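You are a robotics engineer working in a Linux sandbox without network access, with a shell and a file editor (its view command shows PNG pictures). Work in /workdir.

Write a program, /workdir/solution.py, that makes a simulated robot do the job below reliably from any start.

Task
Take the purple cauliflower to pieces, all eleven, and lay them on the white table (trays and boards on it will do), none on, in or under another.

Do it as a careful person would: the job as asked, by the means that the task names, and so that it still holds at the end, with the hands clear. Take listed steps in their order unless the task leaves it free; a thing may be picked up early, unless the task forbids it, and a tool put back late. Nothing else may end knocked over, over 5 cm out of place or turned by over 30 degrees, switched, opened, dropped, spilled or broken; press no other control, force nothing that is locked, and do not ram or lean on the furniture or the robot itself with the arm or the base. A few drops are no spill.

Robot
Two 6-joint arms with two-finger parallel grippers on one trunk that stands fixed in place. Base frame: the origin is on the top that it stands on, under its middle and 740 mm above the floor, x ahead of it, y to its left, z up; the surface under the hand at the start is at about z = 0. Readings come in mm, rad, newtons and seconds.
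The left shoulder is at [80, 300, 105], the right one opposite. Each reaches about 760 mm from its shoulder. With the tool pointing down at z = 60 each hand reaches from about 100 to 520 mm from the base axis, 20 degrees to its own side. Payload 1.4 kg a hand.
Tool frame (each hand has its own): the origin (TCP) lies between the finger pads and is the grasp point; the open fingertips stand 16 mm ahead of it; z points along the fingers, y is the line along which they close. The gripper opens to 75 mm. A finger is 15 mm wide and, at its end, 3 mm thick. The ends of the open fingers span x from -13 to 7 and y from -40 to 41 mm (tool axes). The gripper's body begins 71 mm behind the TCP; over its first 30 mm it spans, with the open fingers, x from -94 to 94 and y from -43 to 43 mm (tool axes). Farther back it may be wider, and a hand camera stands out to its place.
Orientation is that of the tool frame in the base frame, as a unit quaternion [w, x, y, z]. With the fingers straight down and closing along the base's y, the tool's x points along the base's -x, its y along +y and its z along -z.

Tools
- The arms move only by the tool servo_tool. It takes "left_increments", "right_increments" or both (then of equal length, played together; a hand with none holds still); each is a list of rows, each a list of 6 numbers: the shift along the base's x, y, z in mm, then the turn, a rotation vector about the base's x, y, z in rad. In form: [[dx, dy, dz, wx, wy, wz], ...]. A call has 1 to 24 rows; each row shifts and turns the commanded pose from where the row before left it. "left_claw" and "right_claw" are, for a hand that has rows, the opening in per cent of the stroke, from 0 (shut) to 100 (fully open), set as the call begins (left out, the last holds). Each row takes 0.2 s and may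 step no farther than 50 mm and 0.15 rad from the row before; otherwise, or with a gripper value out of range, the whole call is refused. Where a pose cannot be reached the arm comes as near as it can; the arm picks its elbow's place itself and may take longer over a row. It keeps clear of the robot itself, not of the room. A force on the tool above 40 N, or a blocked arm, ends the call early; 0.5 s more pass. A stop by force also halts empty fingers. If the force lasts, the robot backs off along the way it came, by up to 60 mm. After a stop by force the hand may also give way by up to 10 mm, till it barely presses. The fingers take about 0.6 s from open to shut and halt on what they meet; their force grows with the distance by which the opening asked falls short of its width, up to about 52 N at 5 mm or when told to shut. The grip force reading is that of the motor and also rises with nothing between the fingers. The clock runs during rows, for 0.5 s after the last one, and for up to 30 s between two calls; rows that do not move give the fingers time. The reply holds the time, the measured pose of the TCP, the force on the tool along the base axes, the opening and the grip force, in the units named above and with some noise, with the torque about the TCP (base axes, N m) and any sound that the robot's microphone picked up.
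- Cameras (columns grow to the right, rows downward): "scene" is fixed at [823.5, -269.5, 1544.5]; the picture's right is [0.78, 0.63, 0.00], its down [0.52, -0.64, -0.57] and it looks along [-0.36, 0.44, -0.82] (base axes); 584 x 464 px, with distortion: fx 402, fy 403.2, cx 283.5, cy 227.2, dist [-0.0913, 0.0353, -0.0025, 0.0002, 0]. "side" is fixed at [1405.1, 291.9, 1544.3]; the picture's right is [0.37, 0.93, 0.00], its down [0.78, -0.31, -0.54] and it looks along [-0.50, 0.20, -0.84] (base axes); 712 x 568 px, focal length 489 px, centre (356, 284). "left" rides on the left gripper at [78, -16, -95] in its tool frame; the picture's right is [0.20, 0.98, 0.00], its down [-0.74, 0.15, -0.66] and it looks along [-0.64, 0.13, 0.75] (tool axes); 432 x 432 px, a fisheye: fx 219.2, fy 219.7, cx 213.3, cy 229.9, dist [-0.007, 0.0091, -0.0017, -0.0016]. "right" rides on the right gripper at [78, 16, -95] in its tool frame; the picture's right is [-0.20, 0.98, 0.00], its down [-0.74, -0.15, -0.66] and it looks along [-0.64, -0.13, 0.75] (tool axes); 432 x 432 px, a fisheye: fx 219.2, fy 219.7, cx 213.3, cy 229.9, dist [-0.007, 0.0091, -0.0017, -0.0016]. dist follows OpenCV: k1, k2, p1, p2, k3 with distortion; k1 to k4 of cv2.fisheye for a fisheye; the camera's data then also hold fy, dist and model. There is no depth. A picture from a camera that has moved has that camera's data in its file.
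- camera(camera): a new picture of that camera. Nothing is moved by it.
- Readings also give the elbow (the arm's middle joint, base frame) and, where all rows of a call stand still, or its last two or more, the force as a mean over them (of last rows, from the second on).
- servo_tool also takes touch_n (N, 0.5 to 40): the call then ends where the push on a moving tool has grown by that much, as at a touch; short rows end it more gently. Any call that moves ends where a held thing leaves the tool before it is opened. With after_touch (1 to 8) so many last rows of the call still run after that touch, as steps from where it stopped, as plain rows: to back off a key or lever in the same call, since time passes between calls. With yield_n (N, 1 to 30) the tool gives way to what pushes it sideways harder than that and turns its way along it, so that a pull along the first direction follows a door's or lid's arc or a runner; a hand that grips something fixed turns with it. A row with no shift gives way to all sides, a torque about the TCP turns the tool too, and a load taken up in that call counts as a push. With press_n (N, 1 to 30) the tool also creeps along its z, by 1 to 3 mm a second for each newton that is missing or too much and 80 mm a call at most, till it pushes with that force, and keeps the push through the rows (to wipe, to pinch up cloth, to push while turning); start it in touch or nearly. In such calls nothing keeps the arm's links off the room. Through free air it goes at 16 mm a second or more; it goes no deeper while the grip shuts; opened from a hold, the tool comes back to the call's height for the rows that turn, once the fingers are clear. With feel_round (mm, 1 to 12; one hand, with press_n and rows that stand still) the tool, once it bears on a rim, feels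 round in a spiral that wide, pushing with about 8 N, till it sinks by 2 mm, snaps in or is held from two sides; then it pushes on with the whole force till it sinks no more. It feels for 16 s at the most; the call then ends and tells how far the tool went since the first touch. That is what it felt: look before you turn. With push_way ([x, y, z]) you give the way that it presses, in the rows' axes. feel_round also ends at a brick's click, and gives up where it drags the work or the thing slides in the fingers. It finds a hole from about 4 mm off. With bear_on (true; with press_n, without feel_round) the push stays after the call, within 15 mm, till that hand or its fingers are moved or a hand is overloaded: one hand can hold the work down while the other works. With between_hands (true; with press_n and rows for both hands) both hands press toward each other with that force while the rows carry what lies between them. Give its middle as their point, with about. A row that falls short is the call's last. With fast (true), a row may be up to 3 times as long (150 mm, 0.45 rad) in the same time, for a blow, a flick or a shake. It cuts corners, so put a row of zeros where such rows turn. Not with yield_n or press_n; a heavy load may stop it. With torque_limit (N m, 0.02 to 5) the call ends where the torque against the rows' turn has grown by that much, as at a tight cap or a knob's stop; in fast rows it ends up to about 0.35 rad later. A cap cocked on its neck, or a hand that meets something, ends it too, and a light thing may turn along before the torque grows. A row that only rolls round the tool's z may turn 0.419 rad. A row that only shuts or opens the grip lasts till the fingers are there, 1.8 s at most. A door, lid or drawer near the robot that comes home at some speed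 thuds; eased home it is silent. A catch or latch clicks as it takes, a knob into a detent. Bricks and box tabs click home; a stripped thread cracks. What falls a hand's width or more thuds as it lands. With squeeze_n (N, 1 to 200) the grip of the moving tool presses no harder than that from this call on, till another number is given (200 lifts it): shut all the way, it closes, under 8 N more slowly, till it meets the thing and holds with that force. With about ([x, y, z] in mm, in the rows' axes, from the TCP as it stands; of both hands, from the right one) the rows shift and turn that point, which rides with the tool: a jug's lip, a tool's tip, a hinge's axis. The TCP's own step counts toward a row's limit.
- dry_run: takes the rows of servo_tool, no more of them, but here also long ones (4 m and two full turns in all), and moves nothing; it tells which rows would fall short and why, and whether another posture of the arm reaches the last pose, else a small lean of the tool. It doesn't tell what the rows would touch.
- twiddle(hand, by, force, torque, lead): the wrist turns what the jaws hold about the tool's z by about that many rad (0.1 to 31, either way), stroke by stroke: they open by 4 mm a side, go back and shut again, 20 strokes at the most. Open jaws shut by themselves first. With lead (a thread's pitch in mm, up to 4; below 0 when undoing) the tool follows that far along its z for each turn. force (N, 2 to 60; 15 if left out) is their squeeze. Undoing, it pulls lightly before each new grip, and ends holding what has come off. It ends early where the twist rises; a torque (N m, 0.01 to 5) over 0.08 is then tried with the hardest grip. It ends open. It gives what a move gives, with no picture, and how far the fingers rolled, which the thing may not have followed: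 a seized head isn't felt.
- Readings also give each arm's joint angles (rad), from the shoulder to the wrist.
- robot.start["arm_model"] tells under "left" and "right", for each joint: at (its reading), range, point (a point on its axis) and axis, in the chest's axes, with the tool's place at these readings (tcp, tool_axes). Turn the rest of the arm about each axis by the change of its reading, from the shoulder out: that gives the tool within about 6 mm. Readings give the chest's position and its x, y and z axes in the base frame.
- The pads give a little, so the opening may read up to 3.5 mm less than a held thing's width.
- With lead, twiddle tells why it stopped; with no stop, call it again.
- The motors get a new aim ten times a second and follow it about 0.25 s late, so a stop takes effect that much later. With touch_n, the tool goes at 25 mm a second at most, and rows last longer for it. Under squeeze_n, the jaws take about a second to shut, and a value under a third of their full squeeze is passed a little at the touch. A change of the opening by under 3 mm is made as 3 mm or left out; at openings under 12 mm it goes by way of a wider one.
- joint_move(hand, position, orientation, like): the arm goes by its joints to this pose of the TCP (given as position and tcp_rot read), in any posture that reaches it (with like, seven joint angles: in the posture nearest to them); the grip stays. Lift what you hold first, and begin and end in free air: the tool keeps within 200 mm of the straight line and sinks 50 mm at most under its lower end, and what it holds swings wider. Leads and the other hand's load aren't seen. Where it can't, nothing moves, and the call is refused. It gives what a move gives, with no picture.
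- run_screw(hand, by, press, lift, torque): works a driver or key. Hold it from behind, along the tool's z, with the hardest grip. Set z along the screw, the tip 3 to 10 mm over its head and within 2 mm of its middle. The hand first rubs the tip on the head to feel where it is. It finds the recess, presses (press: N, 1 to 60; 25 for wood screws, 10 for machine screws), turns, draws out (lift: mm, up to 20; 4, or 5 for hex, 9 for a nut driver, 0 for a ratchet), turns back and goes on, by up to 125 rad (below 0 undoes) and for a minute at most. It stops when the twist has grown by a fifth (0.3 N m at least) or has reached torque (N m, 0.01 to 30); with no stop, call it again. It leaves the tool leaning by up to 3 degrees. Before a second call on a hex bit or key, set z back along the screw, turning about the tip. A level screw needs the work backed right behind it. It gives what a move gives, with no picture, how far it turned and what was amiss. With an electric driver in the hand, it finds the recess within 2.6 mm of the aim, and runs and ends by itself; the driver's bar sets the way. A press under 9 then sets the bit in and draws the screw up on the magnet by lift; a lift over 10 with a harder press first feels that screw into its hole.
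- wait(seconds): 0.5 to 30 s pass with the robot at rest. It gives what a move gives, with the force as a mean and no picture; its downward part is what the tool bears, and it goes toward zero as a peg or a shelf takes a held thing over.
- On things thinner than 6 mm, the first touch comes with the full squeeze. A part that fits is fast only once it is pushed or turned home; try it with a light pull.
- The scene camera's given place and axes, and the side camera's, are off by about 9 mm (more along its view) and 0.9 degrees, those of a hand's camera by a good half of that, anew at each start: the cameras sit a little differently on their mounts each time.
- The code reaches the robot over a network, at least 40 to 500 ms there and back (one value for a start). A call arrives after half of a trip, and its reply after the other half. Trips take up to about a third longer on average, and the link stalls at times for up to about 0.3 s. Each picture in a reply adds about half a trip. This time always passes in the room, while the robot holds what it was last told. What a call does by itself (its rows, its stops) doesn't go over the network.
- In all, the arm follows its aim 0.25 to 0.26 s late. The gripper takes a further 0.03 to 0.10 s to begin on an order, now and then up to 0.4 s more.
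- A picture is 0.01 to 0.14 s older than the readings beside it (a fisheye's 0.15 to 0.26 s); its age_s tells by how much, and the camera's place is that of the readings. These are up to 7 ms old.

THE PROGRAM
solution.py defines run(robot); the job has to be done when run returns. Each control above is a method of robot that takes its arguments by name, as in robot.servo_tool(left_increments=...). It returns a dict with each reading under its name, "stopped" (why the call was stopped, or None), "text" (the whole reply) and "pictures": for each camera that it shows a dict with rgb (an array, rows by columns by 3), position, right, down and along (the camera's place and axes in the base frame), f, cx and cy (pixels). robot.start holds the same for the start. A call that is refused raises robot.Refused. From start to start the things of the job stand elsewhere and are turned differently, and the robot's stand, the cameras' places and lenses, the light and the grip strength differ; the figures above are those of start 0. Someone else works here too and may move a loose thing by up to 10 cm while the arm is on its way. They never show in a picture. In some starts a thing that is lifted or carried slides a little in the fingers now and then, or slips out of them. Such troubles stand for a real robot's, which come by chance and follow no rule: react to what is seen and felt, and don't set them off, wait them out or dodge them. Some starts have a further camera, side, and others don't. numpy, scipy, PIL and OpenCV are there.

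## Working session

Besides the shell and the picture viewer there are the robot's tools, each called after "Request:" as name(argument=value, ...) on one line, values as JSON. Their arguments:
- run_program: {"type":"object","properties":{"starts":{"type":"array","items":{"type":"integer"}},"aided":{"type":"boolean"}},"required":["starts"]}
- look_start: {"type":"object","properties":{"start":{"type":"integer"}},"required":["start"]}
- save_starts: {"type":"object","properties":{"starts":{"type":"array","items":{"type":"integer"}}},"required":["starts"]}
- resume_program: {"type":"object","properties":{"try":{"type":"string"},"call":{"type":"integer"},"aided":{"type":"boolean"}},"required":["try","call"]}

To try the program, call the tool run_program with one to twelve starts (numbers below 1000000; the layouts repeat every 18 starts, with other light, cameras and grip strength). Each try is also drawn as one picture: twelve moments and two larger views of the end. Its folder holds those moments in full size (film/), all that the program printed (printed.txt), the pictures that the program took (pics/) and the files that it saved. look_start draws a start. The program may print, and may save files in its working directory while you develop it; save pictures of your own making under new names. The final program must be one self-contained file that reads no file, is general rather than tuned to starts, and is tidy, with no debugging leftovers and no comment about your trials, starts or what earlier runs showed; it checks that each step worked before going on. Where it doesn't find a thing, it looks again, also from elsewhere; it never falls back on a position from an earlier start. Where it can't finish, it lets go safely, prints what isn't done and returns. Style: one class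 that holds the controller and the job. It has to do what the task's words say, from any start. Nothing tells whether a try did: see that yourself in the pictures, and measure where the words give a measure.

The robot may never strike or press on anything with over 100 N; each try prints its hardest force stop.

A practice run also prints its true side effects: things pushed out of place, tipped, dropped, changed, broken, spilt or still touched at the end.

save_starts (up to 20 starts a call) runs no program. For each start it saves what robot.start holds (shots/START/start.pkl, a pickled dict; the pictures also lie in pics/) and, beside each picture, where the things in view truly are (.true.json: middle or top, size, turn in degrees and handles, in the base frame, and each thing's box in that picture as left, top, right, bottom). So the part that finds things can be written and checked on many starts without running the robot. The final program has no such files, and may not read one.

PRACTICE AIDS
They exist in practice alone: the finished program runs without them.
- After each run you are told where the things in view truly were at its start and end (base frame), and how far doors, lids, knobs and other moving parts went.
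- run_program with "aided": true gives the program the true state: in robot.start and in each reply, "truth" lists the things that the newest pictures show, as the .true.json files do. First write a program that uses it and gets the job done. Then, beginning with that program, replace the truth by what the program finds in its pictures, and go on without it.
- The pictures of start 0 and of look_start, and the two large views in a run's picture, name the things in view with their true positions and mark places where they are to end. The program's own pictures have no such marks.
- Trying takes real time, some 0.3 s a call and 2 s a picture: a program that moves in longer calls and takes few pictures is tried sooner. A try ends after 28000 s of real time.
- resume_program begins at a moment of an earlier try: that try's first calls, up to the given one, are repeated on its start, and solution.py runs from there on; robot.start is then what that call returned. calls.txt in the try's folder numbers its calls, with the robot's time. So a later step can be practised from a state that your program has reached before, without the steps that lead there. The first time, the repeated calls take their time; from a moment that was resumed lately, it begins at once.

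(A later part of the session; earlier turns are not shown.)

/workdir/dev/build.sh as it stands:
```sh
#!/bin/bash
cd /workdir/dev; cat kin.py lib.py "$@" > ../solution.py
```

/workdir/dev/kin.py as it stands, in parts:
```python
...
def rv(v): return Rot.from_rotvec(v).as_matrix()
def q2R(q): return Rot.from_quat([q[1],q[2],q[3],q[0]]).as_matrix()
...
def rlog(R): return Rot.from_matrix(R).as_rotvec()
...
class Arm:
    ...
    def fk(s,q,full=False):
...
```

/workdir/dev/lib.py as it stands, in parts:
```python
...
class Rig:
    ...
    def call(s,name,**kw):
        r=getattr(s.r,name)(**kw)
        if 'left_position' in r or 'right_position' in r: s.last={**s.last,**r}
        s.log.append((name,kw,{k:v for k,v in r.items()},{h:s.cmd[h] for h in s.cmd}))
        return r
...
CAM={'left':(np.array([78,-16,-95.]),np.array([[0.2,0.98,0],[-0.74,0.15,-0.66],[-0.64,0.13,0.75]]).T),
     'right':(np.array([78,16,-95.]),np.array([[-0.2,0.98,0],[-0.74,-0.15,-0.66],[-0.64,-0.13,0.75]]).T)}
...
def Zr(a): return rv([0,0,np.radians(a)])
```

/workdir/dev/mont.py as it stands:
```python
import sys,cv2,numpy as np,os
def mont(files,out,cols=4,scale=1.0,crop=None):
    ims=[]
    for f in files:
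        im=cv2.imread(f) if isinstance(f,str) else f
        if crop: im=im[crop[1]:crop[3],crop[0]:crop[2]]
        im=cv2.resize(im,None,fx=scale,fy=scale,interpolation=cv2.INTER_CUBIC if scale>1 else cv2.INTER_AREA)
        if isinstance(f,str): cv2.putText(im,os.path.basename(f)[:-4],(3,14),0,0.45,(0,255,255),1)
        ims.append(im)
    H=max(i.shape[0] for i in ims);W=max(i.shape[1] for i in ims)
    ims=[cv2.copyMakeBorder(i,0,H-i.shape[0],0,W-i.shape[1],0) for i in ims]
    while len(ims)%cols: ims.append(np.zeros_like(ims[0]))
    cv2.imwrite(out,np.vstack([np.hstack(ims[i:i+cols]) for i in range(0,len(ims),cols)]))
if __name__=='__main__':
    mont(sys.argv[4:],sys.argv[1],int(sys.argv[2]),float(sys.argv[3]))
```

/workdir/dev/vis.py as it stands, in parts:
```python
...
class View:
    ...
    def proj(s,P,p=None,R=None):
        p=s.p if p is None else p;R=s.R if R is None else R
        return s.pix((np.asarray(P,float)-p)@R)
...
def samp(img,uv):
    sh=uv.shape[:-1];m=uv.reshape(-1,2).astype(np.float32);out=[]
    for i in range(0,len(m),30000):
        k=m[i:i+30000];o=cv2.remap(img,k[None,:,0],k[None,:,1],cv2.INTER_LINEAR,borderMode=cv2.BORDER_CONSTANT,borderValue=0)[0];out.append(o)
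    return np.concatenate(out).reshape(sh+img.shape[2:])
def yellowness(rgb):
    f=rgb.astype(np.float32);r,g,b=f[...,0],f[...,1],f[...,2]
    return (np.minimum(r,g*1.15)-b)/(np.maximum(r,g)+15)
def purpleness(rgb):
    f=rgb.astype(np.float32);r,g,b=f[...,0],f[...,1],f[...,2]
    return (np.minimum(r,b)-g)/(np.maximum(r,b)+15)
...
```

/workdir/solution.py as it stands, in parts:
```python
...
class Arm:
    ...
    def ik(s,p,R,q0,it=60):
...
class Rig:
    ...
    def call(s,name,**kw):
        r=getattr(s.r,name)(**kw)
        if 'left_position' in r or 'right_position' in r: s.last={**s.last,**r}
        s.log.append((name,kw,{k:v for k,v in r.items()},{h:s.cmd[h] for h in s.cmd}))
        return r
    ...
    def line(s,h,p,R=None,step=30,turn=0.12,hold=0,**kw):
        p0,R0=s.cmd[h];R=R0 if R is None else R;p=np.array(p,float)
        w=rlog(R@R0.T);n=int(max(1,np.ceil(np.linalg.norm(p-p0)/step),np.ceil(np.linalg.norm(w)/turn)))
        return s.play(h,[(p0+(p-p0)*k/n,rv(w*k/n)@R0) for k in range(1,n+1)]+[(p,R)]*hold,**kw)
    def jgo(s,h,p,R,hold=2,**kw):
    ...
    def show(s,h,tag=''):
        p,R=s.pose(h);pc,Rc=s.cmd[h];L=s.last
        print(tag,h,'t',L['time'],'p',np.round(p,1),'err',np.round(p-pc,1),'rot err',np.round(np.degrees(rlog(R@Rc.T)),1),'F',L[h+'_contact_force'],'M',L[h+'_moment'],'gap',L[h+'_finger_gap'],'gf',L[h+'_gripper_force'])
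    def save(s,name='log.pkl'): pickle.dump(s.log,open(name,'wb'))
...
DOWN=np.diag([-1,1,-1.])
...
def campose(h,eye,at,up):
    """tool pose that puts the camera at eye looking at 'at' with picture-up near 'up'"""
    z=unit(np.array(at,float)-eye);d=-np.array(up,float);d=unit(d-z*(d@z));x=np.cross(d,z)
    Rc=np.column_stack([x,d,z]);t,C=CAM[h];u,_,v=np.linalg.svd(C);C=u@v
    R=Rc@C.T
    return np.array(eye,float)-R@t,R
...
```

View /workdir/tmp/m.png

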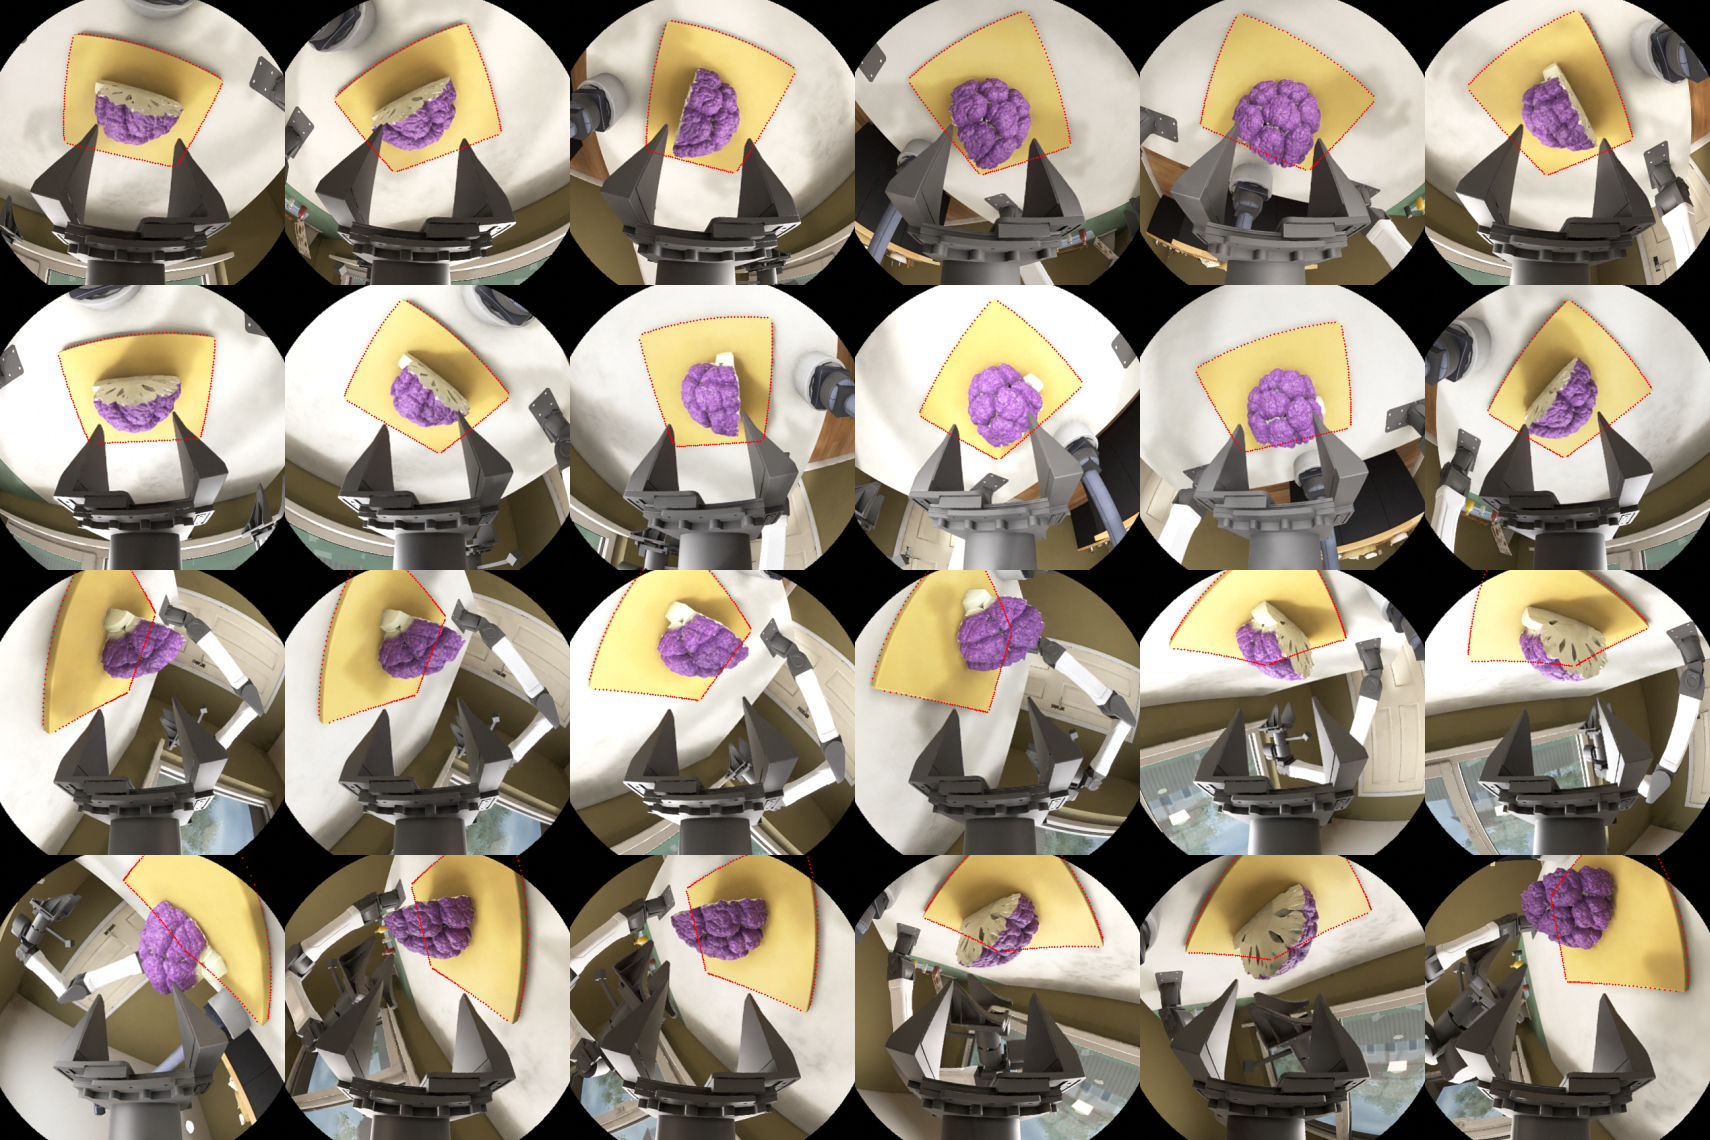

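```bash
cd /workdir/dev; cat > an2.py <<'EOF'
exec(open('kin.py').read());exec(open('lib.py').read());exec(open('vis.py').read())
np.set_printoptions(suppress=True,precision=2,linewidth=200)
V=pickle.load(open('views4.pkl','rb'));st=pickle.load(open('../shots/4/start.pkl','rb'))
for h in('left','right'):
    a=Arm(st['arm_model'][h],np.array([0,0,105.]))
    D=[]
    for hh,pic,p,R,last,e,n in V:
        if hh!=h: continue
        v=View(pic);q=np.array(last[h+'_joint angles'])[J];tp=np.array(last[h+'_position']);tR=q2R(last[h+'_tcp_rot'])
        fp,fR=a.fk(q)
        D.append((q,v,p,R,tp,tR))
        print('fk err',fp-tp,np.degrees(rlog(fR@tR.T)),'cam in tool',tR.T@(v.p-tp))
    for mode in range(2):
        def res(x,pr=True):
            o=[]
            for q,v,p,R,tp,tR in D:
                f0,F0,P,A=a.fk(q,True)
                dq=np.radians(x[:6]).copy()
                if mode:
                    # gravity lever of hand about each joint
                    cg=f0-F0[:,2]*110-F0[:,0]*44
                    tau=np.einsum('ij,ij->i',np.cross(cg-P,[0,0,-1.]),A)/300
                    dq+=np.radians(x[12:18])*tau
                f1,F1=a.fk(q+dq)
                T=F1@F0.T;tp2=tp+f1-f0;tR2=T@tR
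                cp=tp2+tR2@(tR.T@(v.p-tp)+x[6:9]);cR=tR2@rv(np.radians(x[9:12]))@tR.T@v.R
                o.append(np.r_[cp-p,np.degrees(rlog(cR@R.T))*3.5])
            o=np.array(o)
            return np.r_[o.ravel(),x*0.1] if pr else o
        r=least_squares(res,np.zeros(18));print(h,mode,r.x);print(res(r.x,False).std(0))
    print(res(r.x,False))
EOF
python3 an2.py
```

```text
fk err [-0.01 -0.43  0.03] [0.01 0.01 0.  ] cam in tool [ 77.55 -16.83 -94.13]
fk err [-0.03  0.23  0.15] [0.02 0.   0.04] cam in tool [ 77.62 -15.76 -93.99]
fk err [0.03 0.06 0.  ] [ 0.01 -0.02  0.05] cam in tool [ 77.88 -15.91 -94.31]
fk err [-0.09  0.24 -0.15] [ 0.08  0.02 -0.05] cam in tool [ 77.91 -15.81 -94.01]
fk err [ 0.05 -0.16  0.14] [-0.02 -0.09  0.07] cam in tool [ 77.59 -16.03 -94.24]
fk err [-0.31 -0.02 -0.19] [-0.02  0.06 -0.15] cam in tool [ 77.62 -16.58 -94.3 ]
fk err [-0.31  0.04 -0.07] [ 0.02 -0.08 -0.07] cam in tool [ 78.11 -15.5  -94.43]
fk err [ 0.17 -0.13  0.39] [-0.07 -0.14  0.05] cam in tool [ 78.04 -15.41 -94.29]
fk err [-0.06  0.03 -0.33] [-0.04  0.04  0.  ] cam in tool [ 78.63 -15.91 -94.61]
fk err [0.19 0.02 0.23] [-0.02 -0.08  0.11] cam in tool [ 78.16 -16.42 -94.23]
fk err [-0.56  0.18 -0.15] [0.12 0.   0.02] cam in tool [ 78.23 -15.46 -94.64]
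left 0 [-0.5  -0.    0.57  0.32 -0.99 -1.75 -4.09 -1.66 -2.   -0.17  0.05 -1.75  0.    0.    0.    0.    0.    0.  ]
[1.33 1.23 1.75 0.51 0.58 1.2 ]
left 1 [-0.49 -1.51 -1.6   0.55 -0.99 -0.94 -3.8   0.03 -1.31 -0.13  0.02 -0.99 -0.    1.55  2.26 -0.41  1.19  0.  ]
[1.17 0.94 1.6  0.45 0.71 1.11]
[[-0.49 -1.13  0.29  0.38 -0.23 -0.47]
 [ 0.3  -0.62  0.95  0.34  0.68 -1.23]
 [ 0.   -0.58  1.3   0.44  0.95 -0.95]
 [-0.33 -0.75  1.47 -0.24  0.7  -1.04]
 [ 0.13 -0.05  1.61 -0.46  0.96 -1.07]
 [ 2.31  1.05  1.47 -0.57  0.06  0.36]
 [-2.14 -2.5  -2.04  0.09 -0.8   1.06]
 [-2.22 -1.11 -2.21  0.36  0.03  0.79]
 [-0.53 -0.9  -1.63  0.27  0.74  1.89]
 [ 0.38 -1.06  1.65  0.37  0.81  1.86]
 [ 0.07  0.89 -2.07 -0.92  2.03  0.35]]
fk err [-0.14 -0.3  -0.23] [ 0.03 -0.02  0.04] cam in tool [ 76.04  14.1  -92.  ]
fk err [-0.21 -0.26  0.09] [-0.07 -0.06 -0.05] cam in tool [ 76.27  15.19 -91.91]
fk err [-0.12 -0.29 -0.18] [ 0.01  0.12 -0.05] cam in tool [ 76.34  15.76 -92.12]
fk err [ 0.27 -0.47 -0.09] [ 0.01 -0.02 -0.04] cam in tool [ 76.44  16.34 -92.22]
fk err [ 0.57 -0.01  0.08] [ 0.03 -0.13 -0.08] cam in tool [ 75.5   16.25 -91.92]
fk err [ 0.18  0.29 -0.46] [-0.03 -0.06 -0.04] cam in tool [ 75.27  15.19 -91.71]
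fk err [0.01 0.28 0.03] [ 0.02 -0.03  0.02] cam in tool [ 75.78  15.37 -92.84]
fk err [0.23 0.12 0.18] [ 0.02 -0.01 -0.01] cam in tool [ 75.83  15.36 -92.78]
fk err [ 0.1  -0.16 -0.46] [-0.01  0.01 -0.03] cam in tool [ 76.26  15.04 -92.69]
fk err [-0.04 -0.23 -0.24] [-0.09  0.15  0.03] cam in tool [ 75.88  15.74 -92.97]
fk err [ 0.36 -0.2   0.17] [ 0.04 -0.02 -0.05] cam in tool [ 76.26  15.14 -92.62]
fk err [-0.31  0.05  0.41] [0.01 0.02 0.02] cam in tool [ 76.05  15.27 -92.93]
fk err [ 0.08 -0.06 -0.58] [-0.08  0.   -0.05] cam in tool [ 75.95  16.19 -92.79]
right 0 [  0.87   0.19   0.37  -1.02   1.84   3.6    8.9   -1.07 -15.53   0.36  -0.16  -4.5    0.     0.     0.     0.     0.     0.  ]
[1.16 1.11 1.32 1.96 1.44 1.02]
right 1 [  0.88  -1.35  -0.3   -0.97   1.93   3.49   9.02  -0.71 -15.14   0.34  -0.16  -4.34   0.     1.48   0.69   1.35  -1.31   0.19]
[1.28 1.22 0.98 1.8  1.43 1.09]
[[ 0.9  -0.68 -0.37  0.5  -0.77  1.68]
 [-1.13 -0.73 -1.37  0.04 -1.49  2.6 ]
 [ 0.47 -0.95 -0.09  0.46 -0.22  2.68]
 [ 0.69 -2.33 -0.18  2.44 -0.33  2.48]
 [ 1.88 -2.07  0.63  2.43  0.48  2.54]
 [ 3.48 -0.87  0.64  0.3  -0.24  0.84]
 [ 1.73  1.24  0.23 -0.86  1.96  2.46]
 [ 1.28  1.33  0.29 -1.31  2.08  1.77]
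 [ 0.69  0.49 -0.62 -0.64  1.58  1.35]
 [ 3.39  0.77 -0.75 -2.    3.89  2.57]
 [-0.59 -0.9  -0.92  2.87  1.25 -0.49]
 [ 1.23 -2.51  0.72  3.73  1.32 -0.62]
 [ 2.05 -0.91 -2.97  3.21  2.19  1.61]]
```

```bash
cd /workdir/dev; cat > st1.py <<'EOF'
exec(open('kin.py').read());exec(open('lib.py').read());exec(open('vis.py').read())
np.set_printoptions(suppress=True,precision=2,linewidth=200)
V=pickle.load(open('views4.pkl','rb'))
Rm=Zr(85);om=np.array([198,10,12.])-Rm@np.array([20.6,-37.4,0])
vs=[]
for hh,pic,p,R,last,e,n in V:
    v=View(pic);v.p=Rm.T@(p-om);v.R=Rm.T@R
    g=v.rgb.astype(np.float32).mean(2);m=cv2.GaussianBlur(g,(0,0),3);d=g-m;s=np.sqrt(cv2.GaussianBlur(d*d,(0,0),3))+2
    v.n=d/s;v.pu=purpleness(cv2.GaussianBlur(v.rgb,(0,0),0.7));v.ye=yellowness(v.rgb);vs.append(v)
c0=np.array([10,0,0.])
th=np.radians(np.arange(0,166,0.75));ph=np.radians(np.arange(0,90.1,0.75))
T,Pp=np.meshgrid(th,ph)
D=np.stack([np.cos(T),-np.sin(T)*np.cos(Pp),np.sin(T)*np.sin(Pp)],-1)
rs=np.arange(35,96,0.5);C=np.zeros((len(rs),)+T.shape,np.float32)
for i,r in enumerate(rs):
    P=c0+D*r;S=0;W=0;S2=0;W2=0
    for v in vs:
        e=v.p-P;e/=np.linalg.norm(e,axis=-1,keepdims=True);w=np.clip((e*D).sum(-1)-0.35,0,0.4)
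        uv=v.proj(P);x=samp(v.n,uv);w=w*(samp(v.pu,uv)>0.1)
        S=S+w*x;S2=S2+w*w*x*x;W=W+w;W2=W2+w*w
    c=(S*S-S2)/(W*W-W2+0.15)
    C[i]=cv2.GaussianBlur(c.astype(np.float32),(0,0),2.5)
k=C.argmax(0);r=ndi.median_filter(rs[k],5);sc=C.max(0)
pickle.dump((c0,D,r,sc),open('stereo.pkl','wb'))
P=c0+D*r[...,None];S=0;W=0
for v in vs:
    e=v.p-P;e/=np.linalg.norm(e,axis=-1,keepdims=True);w=np.clip((e*D).sum(-1)-0.2,0,1)**3+1e-6
    S=S+w[...,None]*samp(v.rgb.astype(np.float32),v.proj(P));W=W+w
tex=(S/W[...,None]).astype(np.uint8)[...,::-1]
a=cv2.applyColorMap(np.clip((r-50)*6,0,255).astype(np.uint8),cv2.COLORMAP_TURBO)
b=cv2.cvtColor(np.clip(sc*400,0,255).astype(np.uint8),cv2.COLOR_GRAY2BGR)
cv2.imwrite('../tmp/m.png',cv2.resize(np.vstack([tex,a,b]),None,fx=4,fy=3.2,interpolation=cv2.INTER_CUBIC))
EOF
time python3 st1.py
```

```text
real	0m6.768s
user	0m6.839s
sys	0m0.124s
```

View /workdir/tmp/m.png

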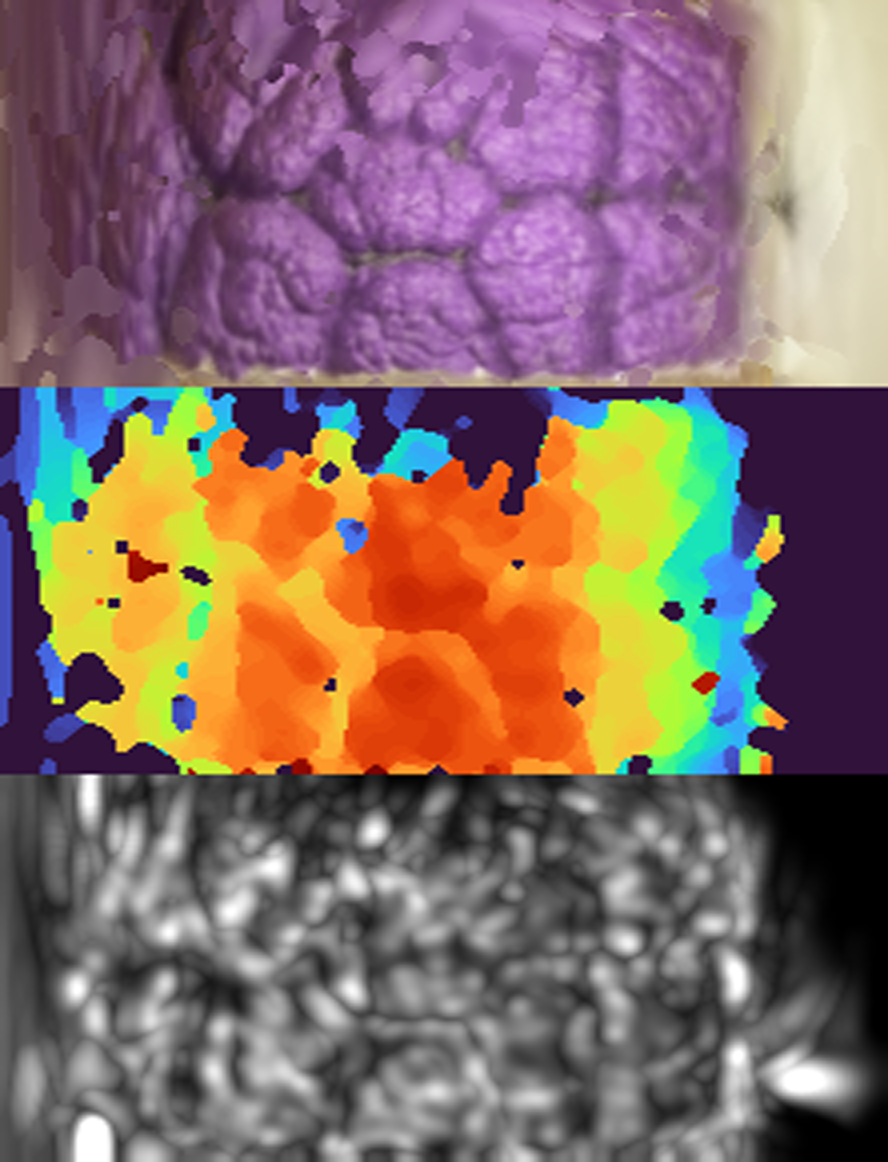

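```bash
cd /workdir/dev; cat > an3.py <<'EOF'
exec(open('kin.py').read());exec(open('lib.py').read());exec(open('vis.py').read())
from mont import mont
np.set_printoptions(suppress=True,precision=2,linewidth=200)
ims=[]
for s in range(18):
    st=pickle.load(open(f'../shots/{s}/start.pkl','rb'))
    for h in ('left','right'):
        v=View(st['pictures'][h]);tp=np.array(st[h+'_position']);tR=q2R(st[h+'_tcp_rot'])
        t,C=CAM[h];u,_,w=np.linalg.svd(C);C=u@w
        print(s,h,tR.T@(v.p-tp),np.degrees(rlog(tR.T@v.R@C.T)),v.f,v.c,v.d,v.rgb.shape, st[h+'_finger_gap']) if s<8 else 0
        if s in(1,4,7):
            im=cv2.resize(v.rgb[...,::-1],None,fx=2,fy=2,interpolation=cv2.INTER_CUBIC)
            for P in [(x,y,z) for x in(-13,7) for y in(-37.5,37.5) for z in(16,0)]:
                u=v.proj(tp+tR@np.array(P));cv2.circle(im,tuple(int(round(2*x+0.5)) for x in u),2,(0,0,255) if P[2] else (0,255,0),-1)
            ims.append(im[300:780,60:800])
mont(ims,'../tmp/m.png',2,1)
EOF
python3 an3.py
```

```text
0 left [ 78.17 -16.16 -94.1 ] [ 0.04 -0.04 -0.2 ] [219.2 219.7] [213.3 229.9] [-0.01  0.01 -0.   -0.  ] (432, 432, 3) 75.0
0 right [ 78.12  16.64 -94.86] [-0.02  0.02  0.2 ] [219.2 219.7] [213.3 229.9] [-0.01  0.01 -0.   -0.  ] (432, 432, 3) 75.0
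1 left [ 78.03 -15.91 -94.22] [-0.01 -0.   -0.16] [219.2 219.7] [213.3 229.9] [-0.01  0.01 -0.   -0.  ] (432, 432, 3) 75.0
1 right [ 77.79  16.7  -94.96] [-0.04  0.08  0.18] [219.2 219.7] [213.3 229.9] [-0.01  0.01 -0.   -0.  ] (432, 432, 3) 75.0
2 left [ 77.68 -15.98 -94.39] [ 0.04  0.18 -0.15] [219.2 219.7] [213.3 229.9] [-0.01  0.01 -0.   -0.  ] (432, 432, 3) 75.0
2 right [ 78.56  16.32 -94.61] [-0.02  0.05  0.16] [219.2 219.7] [213.3 229.9] [-0.01  0.01 -0.   -0.  ] (432, 432, 3) 75.0
3 left [ 77.93 -16.13 -94.35] [ 0.04  0.06 -0.18] [219.2 219.7] [213.3 229.9] [-0.01  0.01 -0.   -0.  ] (432, 432, 3) 75.0
3 right [ 78.92  15.48 -93.74] [-0.06  0.08  0.2 ] [219.2 219.7] [213.3 229.9] [-0.01  0.01 -0.   -0.  ] (432, 432, 3) 75.0
4 left [ 77.93 -15.88 -93.95] [ 0.1   0.18 -0.3 ] [219.2 219.7] [213.3 229.9] [-0.01  0.01 -0.   -0.  ] (432, 432, 3) 75.1
4 right [ 75.5   15.01 -92.12] [-0.01  0.23  0.19] [219.2 219.7] [213.3 229.9] [-0.01  0.01 -0.   -0.  ] (432, 432, 3) 75.1
5 left [ 77.96 -15.83 -93.74] [ 0.06  0.07 -0.31] [219.2 219.7] [213.3 229.9] [-0.01  0.01 -0.   -0.  ] (432, 432, 3) 75.1
5 right [ 77.1   16.34 -94.64] [-0.04  0.01  0.18] [219.2 219.7] [213.3 229.9] [-0.01  0.01 -0.   -0.  ] (432, 432, 3) 75.1
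6 left [ 77.92 -16.19 -94.29] [ 0.07  0.08 -0.23] [219.2 219.7] [213.3 229.9] [-0.01  0.01 -0.   -0.  ] (432, 432, 3) 74.9
6 right [ 78.44  16.55 -94.8 ] [-0.03  0.05  0.16] [219.2 219.7] [213.3 229.9] [-0.01  0.01 -0.   -0.  ] (432, 432, 3) 74.9
7 left [ 78.16 -16.08 -94.47] [-0.05  0.17 -0.16] [219.2 219.7] [213.3 229.9] [-0.01  0.01 -0.   -0.  ] (432, 432, 3) 75.1
7 right [ 77.05  16.09 -94.88] [-0.14  0.21  0.2 ] [219.2 219.7] [213.3 229.9] [-0.01  0.01 -0.   -0.  ] (432, 432, 3) 75.1
```

View /workdir/tmp/m.png

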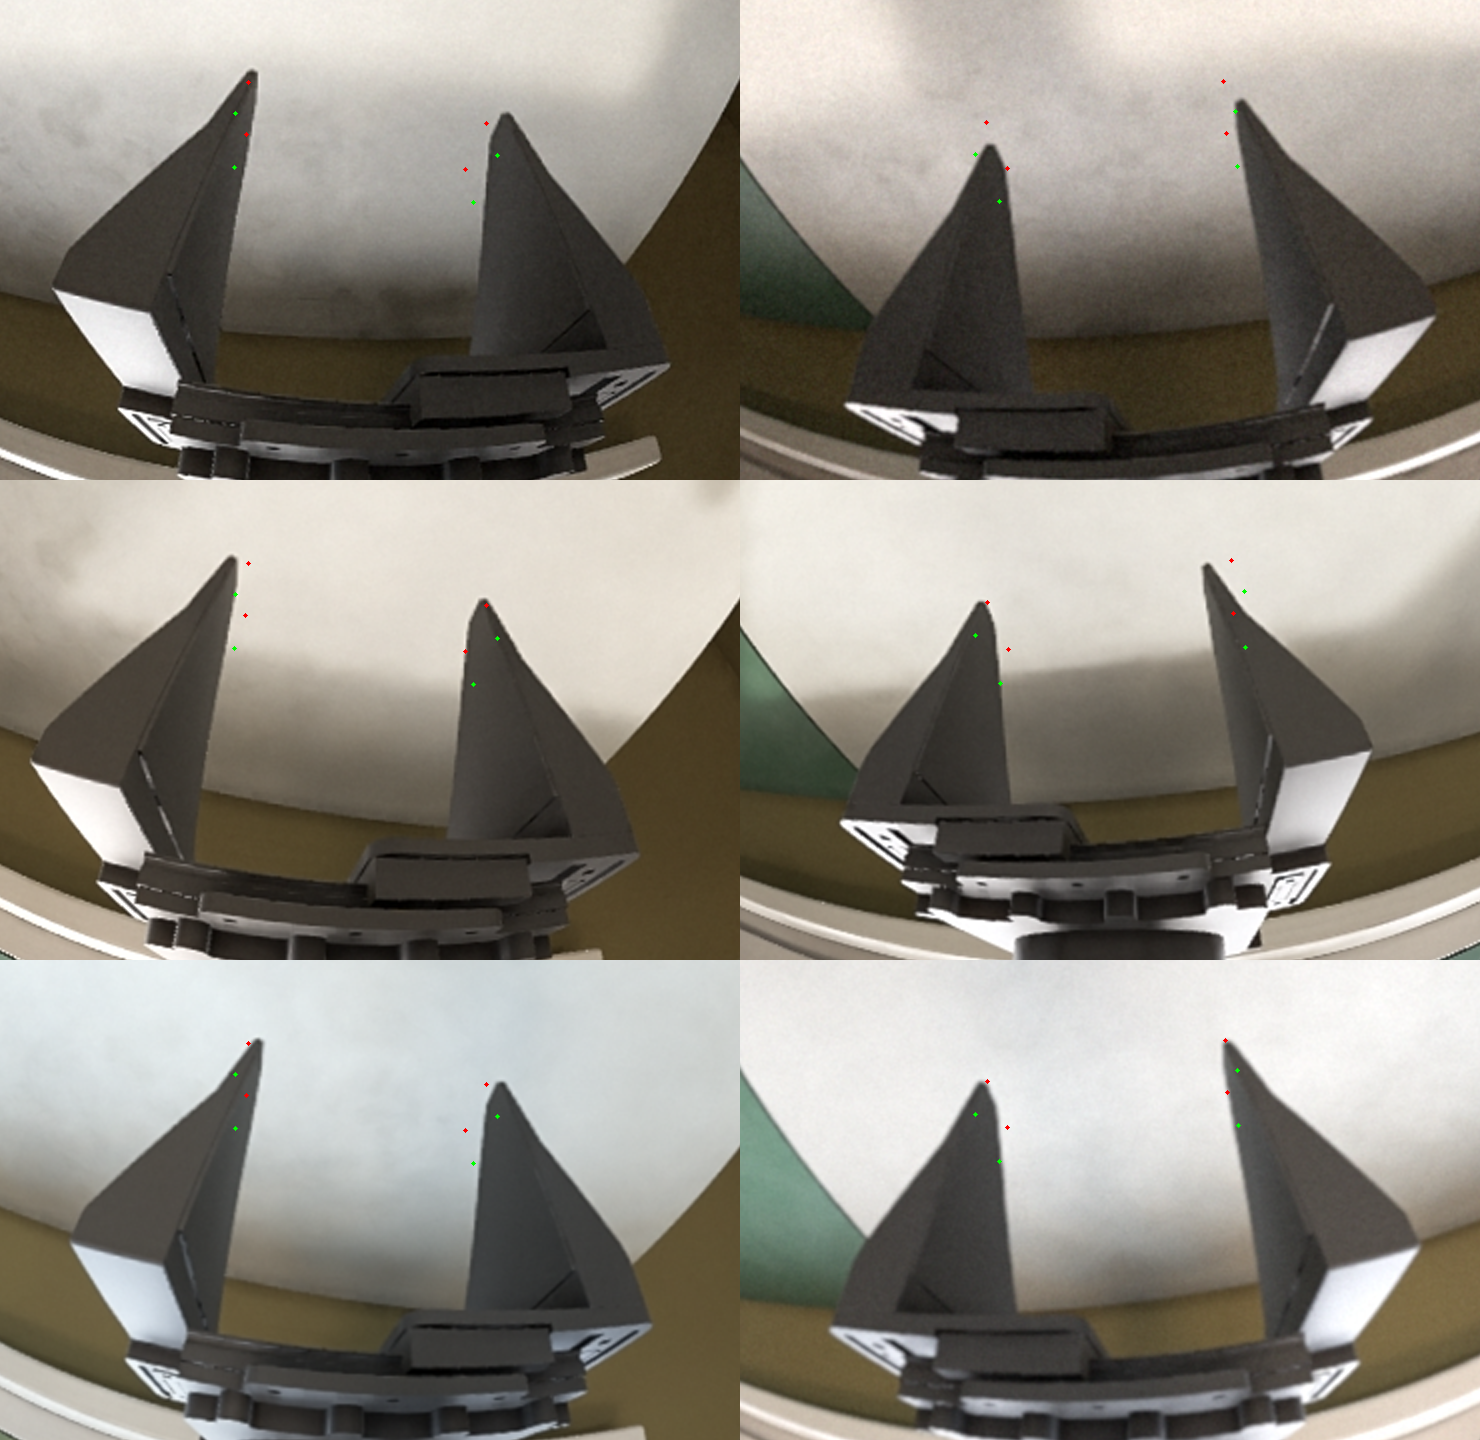

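```bash
cd /workdir/dev; cat > e3.py <<'EOF'
def run(robot):
    g=Rig(robot)
    for h in('left','right'): g.line(h,[330,g.cmd[h][0][1],60],hold=2)
    for c in (100,66,33,0,100):
        z=[[0]*6]*6
        g.call('servo_tool',left_increments=z,right_increments=z,left_claw=c,right_claw=c)
        for h in('left','right'):
            g.show(h,str(c)); g.call('camera',camera=h)
    g.jgo('left',[350,110,90],DOWN)
    eye=np.array([340,-130,150.]);best=None
    for roll in range(-180,180,15):
        up=rv(np.array([0,1,0.])*np.radians(roll))@np.array([0,0,1.])
        p,R=campose('right',eye,np.array([370,110,150.])-up*80,up)
        q,e=g.arm['right'].ik(p,R,g.arm['right'].at)
        if e<1 and p[2]>70:
            c=np.abs(q-g.arm['right'].at).sum()
            if best is None or c<best[0]: best=(c,p,R)
    print(best)
    g.jgo('right',best[1],best[2])
    for yaw,p in ((0,[350,130,90]),(-45,[360,130,90]),(-90,[380,150,90]),(45,[360,130,90]),(80,[380,130,90])):
        g.jgo('left',p,Zr(yaw)@DOWN);g.show('left');g.show('right')
        g.call('camera',camera='right')
    g.save()
EOF
./build.sh e3.py; cd ..; python3 - <<'EOF'
from solution import *
st=pickle.load(open('shots/4/start.pkl','rb'));a=Arm(st['arm_model']['right'],np.array([0,0,105.]))
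eye=np.array([340,-130,150.])
for roll in range(-180,180,15):
        up=rv(np.array([0,1,0.])*np.radians(roll))@np.array([0,0,1.])
        p,R=campose('right',eye,np.array([370,110,150.])-up*80,up)
        q,e=a.ik(p,R,a.at);print(roll,p.round(),np.degrees(q).round(),round(e))
EOF
```

```text
-180 [355. -12. 187.] [ 30.  -5. 116.  13.  42. -39.] 0
-165 [364. -14. 185.] [ 26.   3. 108.  21.  34. -32.] 0
-150 [372. -14. 181.] [ 23.  11. 100.  28.  27. -26.] 0
-135 [380. -15. 175.] [ 21.  19.  93.  34.  20. -19.] 0
-120 [385. -16. 168.] [ 19.  26.  88.  39.  13. -12.] 0
-105 [388. -16. 159.] [18. 32. 87. 36.  7. -1.] 0
-90 [389. -16. 150.] [ 18.  35. 109. -54.   2.  79.] 2
-75 [388. -16. 141.] [ 18.  58. 101. -88.   5. 118.] 80
-60 [385. -16. 132.] [ 19.  68. 102. -88.   7. 118.] 138
-45 [379. -15. 125.] [ 19.  78. 109. -88.   8. 118.] 214
-30 [372. -14. 119.] [ 16.  98. 139. -88.   2. 118.] 388
-15 [364. -14. 115.] [  8.  84. 172. -88.   2. 118.] 347
0 [355. -12. 113.] [  5.  83. 175. -88.   2. 118.] 317
15 [345. -11. 114.] [  2.  87. 175. -88.   2. 118.] 303
30 [336. -10. 118.] [ -1.  90. 175. -88.   2. 118.] 292
45 [328.  -9. 123.] [ -3.  92. 175. -88.   2. 118.] 289
60 [322.  -9. 131.] [ -5.  93. 175. -88.   2. 118.] 294
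75 [318.  -8. 140.] [  49.   22.  168.  -88.   78. -114.] 98
90 [317.  -8. 150.] [  51.    3.  165.  -78.   80. -102.] 0
105 [318.  -8. 160.] [ 50. -12. 160. -53.  79. -89.] 0
120 [322.  -9. 169.] [ 47. -19. 153. -33.  74. -76.] 0
135 [329.  -9. 177.] [ 43. -20. 144. -17.  68. -65.] 0
150 [336. -10. 182.] [ 39. -17. 135.  -5.  59. -55.] 0
165 [345. -11. 186.] [ 34. -11. 125.   5.  51. -47.] 0
```

Request:
run_program(starts=[7], aided=true)

```text
start 7: the program ran to its end; ended at 37 s after 29 calls; force stops 0; side effects: none; picture: runs/005_start7/film.png
truly, at the start (base frame, mm): white table top [345.0, 19.0, 0.0], turned 90.0 degrees; purple cauliflower middle [177.0, 43.0, 31.0], turned 83.0 degrees; purple floret middle [185.0, 105.0, 30.0], turned 83.0 degrees; purple floret middle [185.0, 94.0, 55.0], turned 83.0 degrees; purple floret middle [181.0, 68.0, 71.0], turned 83.0 degrees; purple floret middle [185.0, 40.0, 67.0], turned 83.0 degrees; purple floret middle [178.0, 23.0, 55.0], turned 83.0 degrees; yellow parts board middle [198.0, 62.0, 6.0], turned -97.0 degrees; grinding ring middle [310.0, 245.0, -231.0], turned -90.0 degrees; crank knob middle [305.0, -200.0, -222.0], turned 90.0 degrees; thumb nut middle [400.0, 160.0, -234.0], turned 90.0 degrees; feed paddle middle [310.0, 165.0, -231.0], turned -90.0 degrees; blue parts board middle [305.0, 165.0, -231.0], turned -90.0 degrees; bearing wheel middle [220.0, 245.0, -233.0], turned -90.0 degrees; green hopper middle [395.0, -90.0, -220.0], turned -90.0 degrees; grinding cone middle [220.0, 165.0, -232.0], turned -90.0 degrees
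truly, at the end (base frame, mm): white table top [345.0, 19.0, 0.0], turned 90.0 degrees; purple cauliflower middle [177.0, 43.0, 31.0], turned 83.0 degrees; purple floret middle [185.0, 105.0, 30.0], turned 83.0 degrees; purple floret middle [185.0, 94.0, 55.0], turned 83.0 degrees; purple floret middle [208.0, 90.0, 33.0], turned 83.0 degrees; purple floret middle [181.0, 68.0, 71.0], turned 83.0 degrees; purple floret middle [205.0, 69.0, 56.0], turned 83.0 degrees; purple floret middle [220.0, 63.0, 32.0], turned 83.0 degrees; purple floret middle [185.0, 40.0, 67.0], turned 83.0 degrees; purple floret middle [211.0, 38.0, 38.0], turned 83.0 degrees; purple floret middle [178.0, 23.0, 55.0], turned 83.0 degrees; yellow parts board middle [198.0, 62.0, 6.0], turned -97.0 degrees; thumb nut middle [400.0, 160.0, -234.0], turned 90.0 degrees; feed paddle middle [310.0, 165.0, -231.0], turned -90.0 degrees; blue parts board middle [305.0, 165.0, -231.0], turned -90.0 degrees; grinding ring middle [310.0, 245.0, -231.0], turned -90.0 degrees
, 0.0, 0.3] M [0.0, 0.01, -0.04] gap 49.9 gf 0.0
33 left t 10.4 p [330.3 294.8  58.7] err [ 0.3  0.1 -1.3] rot err [-0.   0.8  0.1] F [2.1, -0.6, 0.4] M [0.0, 0.03, -0.01] gap 24.9 gf 0.1
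33 right t 10.4 p [ 330.2 -294.7   57.8] err [ 0.2  0.  -2.2] rot err [0.  1.1 0.1] F [0.8, -0.1, -0.3] M [0.01, -0.03, -0.02] gap 24.9 gf 0.1
0 left t 13.0 p [330.  294.6  58.6] err [ 0.  -0.1 -1.4] rot err [-0.   0.9 -0. ] F [0.2, 0.5, 0.6] M [0.0, 0.02, -0.02] gap 0.0 gf 40.6
0 right t 13.0 p [ 330.3 -294.4   57.8] err [ 0.3  0.3 -2.2] rot err [0.  1.  0.1] F [2.2, 0.1, -0.4] M [-0.01, 0.02, 0.0] gap 0.0 gf 41.5
100 left t 15.7 p [329.9 294.4  58.6] err [-0.1 -0.3 -1.4] rot err [-0.   0.9 -0. ] F [0.7, 0.4, 0.0] M [-0.01, 0.02, 0.02] gap 74.8 gf 0.0
100 right t 15.7 p [ 330.2 -294.7   57.8] err [ 0.2  0.  -2.2] rot err [0.  1.  0.1] F [1.2, 0.3, -1.1] M [0.01, 0.0, 0.0] gap 75.1 gf 0.0
(np.float64(2.911261668224583), array([384.96501325, -15.83414563, 167.58707703]), array([[-0.71975956, -0.65568848, -0.22807629],
       [-0.30355565,  0.00178933,  0.95281203],
       [-0.62433977,  0.75502941, -0.20032583]]))
 left t 23.6 p [351.1 125.8  86.5] err [ 1.1 -4.2 -3.5] rot err [0.1 0.5 0.3] F [2.0, -1.5, -0.4] M [-0.04, 0.01, -0.01] gap 74.8 gf 0.0
 right t 23.6 p [384.2 -17.3 168.4] err [-0.8 -1.5  0.8] rot err [-0.8 -0.7 -0.6] F [-0.3, -0.8, 0.2] M [-0.06, -0.01, -0.04] gap 75.1 gf 0.1
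 left t 26.3 p [358.7 132.2  91.3] err [-1.3  2.2  1.3] rot err [-0.5 -0.4  1. ] F [-1.2, 2.1, -1.0] M [0.0, -0.05, 0.01] gap 74.8 gf 0.1
 right t 26.3 p [384.1 -17.3 168.3] err [-0.9 -1.5  0.7] rot err [-0.8 -0.7 -0.6] F [-1.4, -0.9, 0.5] M [-0.03, 0.03, 0.0] gap 75.1 gf 0.0
 left t 29.0 p [381.4 150.4  84.8] err [ 1.4  0.4 -5.2] rot err [0.5 1.  1. ] F [2.1, -0.3, 0.4] M [0.03, 0.02, 0.01] gap 74.8 gf 0.1
 right t 29.0 p [384.1 -17.2 168.3] err [-0.9 -1.4  0.7] rot err [-0.8 -0.7 -0.6] F [-0.7, -0.7, -0.2] M [-0.02, -0.02, -0.06] gap 75.1 gf 0.1
 left t 34.1 p [359.  127.4  85.4] err [-1.  -2.6 -4.6] rot err [ 0.3  1.1 -1. ] F [1.6, -1.0, 1.0] M [0.0, 0.0, -0.04] gap 74.8 gf 0.1
 right t 34.1 p [384.  -17.  168.1] err [-1.  -1.2  0.5] rot err [-0.8 -0.7 -0.6] F [-0.4, 0.0, -0.2] M [-0.05, -0.02, 0.0] gap 75.1 gf 0.1
 left t 36.4 p [379.1 127.7  84.7] err [-0.9 -2.3 -5.3] rot err [ 0.2  1.  -0.9] F [1.9, 0.2, -0.1] M [0.0, 0.02, 0.0] gap 74.8 gf 0.0
 right t 36.4 p [384.  -17.  168.1] err [-1.  -1.2  0.5] rot err [-0.8 -0.7 -0.6] F [-0.7, -0.6, 0.4] M [-0.04, 0.02, -0.05] gap 75.1 gf 0.1
```

```bash
cd /workdir; python3 dev/mont.py tmp/m.png 5 0.8 $(ls runs/005_start7/pics/0*.png | grep -v 000_)
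```

```text
(no output)
```

View /workdir/tmp/m.png

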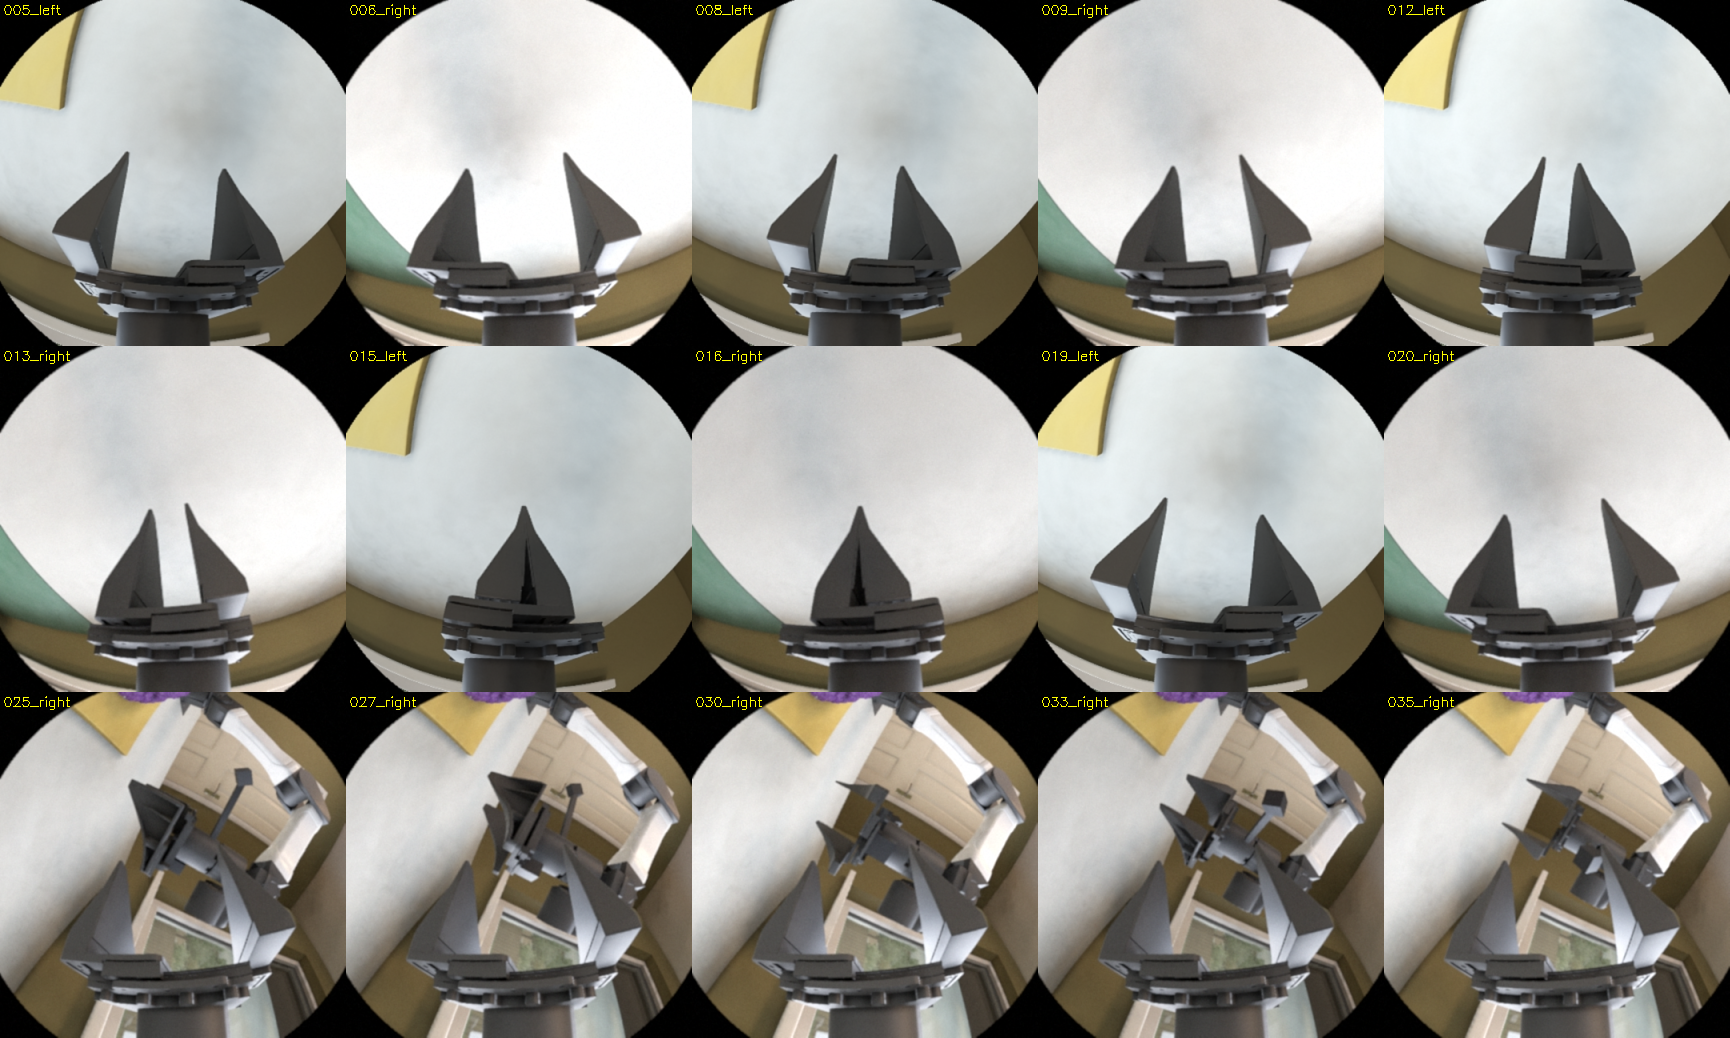

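```bash
cd /workdir/dev; cat > an4.py <<'EOF'
exec(open('kin.py').read());exec(open('lib.py').read());exec(open('vis.py').read())
from mont import mont
np.set_printoptions(suppress=True,precision=2,linewidth=200)
log=pickle.load(open('../runs/005_start7/log.pkl','rb'));pics=[]
for name,kw,r,cmd in log:
    if name!='camera': last=r;continue
    pics.append((View(r['pictures'][kw['camera']]),last))
ims=[]
for (v,last),plane in((pics[10],'xz'),(pics[12],'yz')):
    tp=np.array(last['left_position']);tR=q2R(last['left_tcp_rot'])
    a=np.arange(-130,110,0.33);z=np.arange(-200,40,0.33);A,Z=np.meshgrid(a,z)
    P=np.stack([A,np.full_like(A,-39),Z],-1) if plane=='xz' else np.stack([np.full_like(A,0),A,Z],-1)
    im=samp(v.rgb,v.proj(tp+P@tR.T))[...,::-1]
    im=(255*(im/255.)**0.6).astype(np.uint8).copy()
    for t in range(-120,101,20): x=int((t+130)/0.33);cv2.line(im,(x,0),(x,2000),(0,200,0) if t else (0,0,255),1);cv2.putText(im,str(t),(x+2,12),0,0.4,(0,0,255))
    for t in range(-180,41,20): x=int((t+200)/0.33);cv2.line(im,(0,x),(2000,x),(0,200,0) if t else (0,0,255),1);cv2.putText(im,str(t),(2,x-2),0,0.4,(0,0,255))
    ims.append(im);print(tR.T@(v.p-tp))
mont(ims,'../tmp/m.png',2,1)
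EOF
python3 an4.py
```

```text
[  14.37 -257.19  -65.91]
[-280.45  -48.52  -68.71]
```

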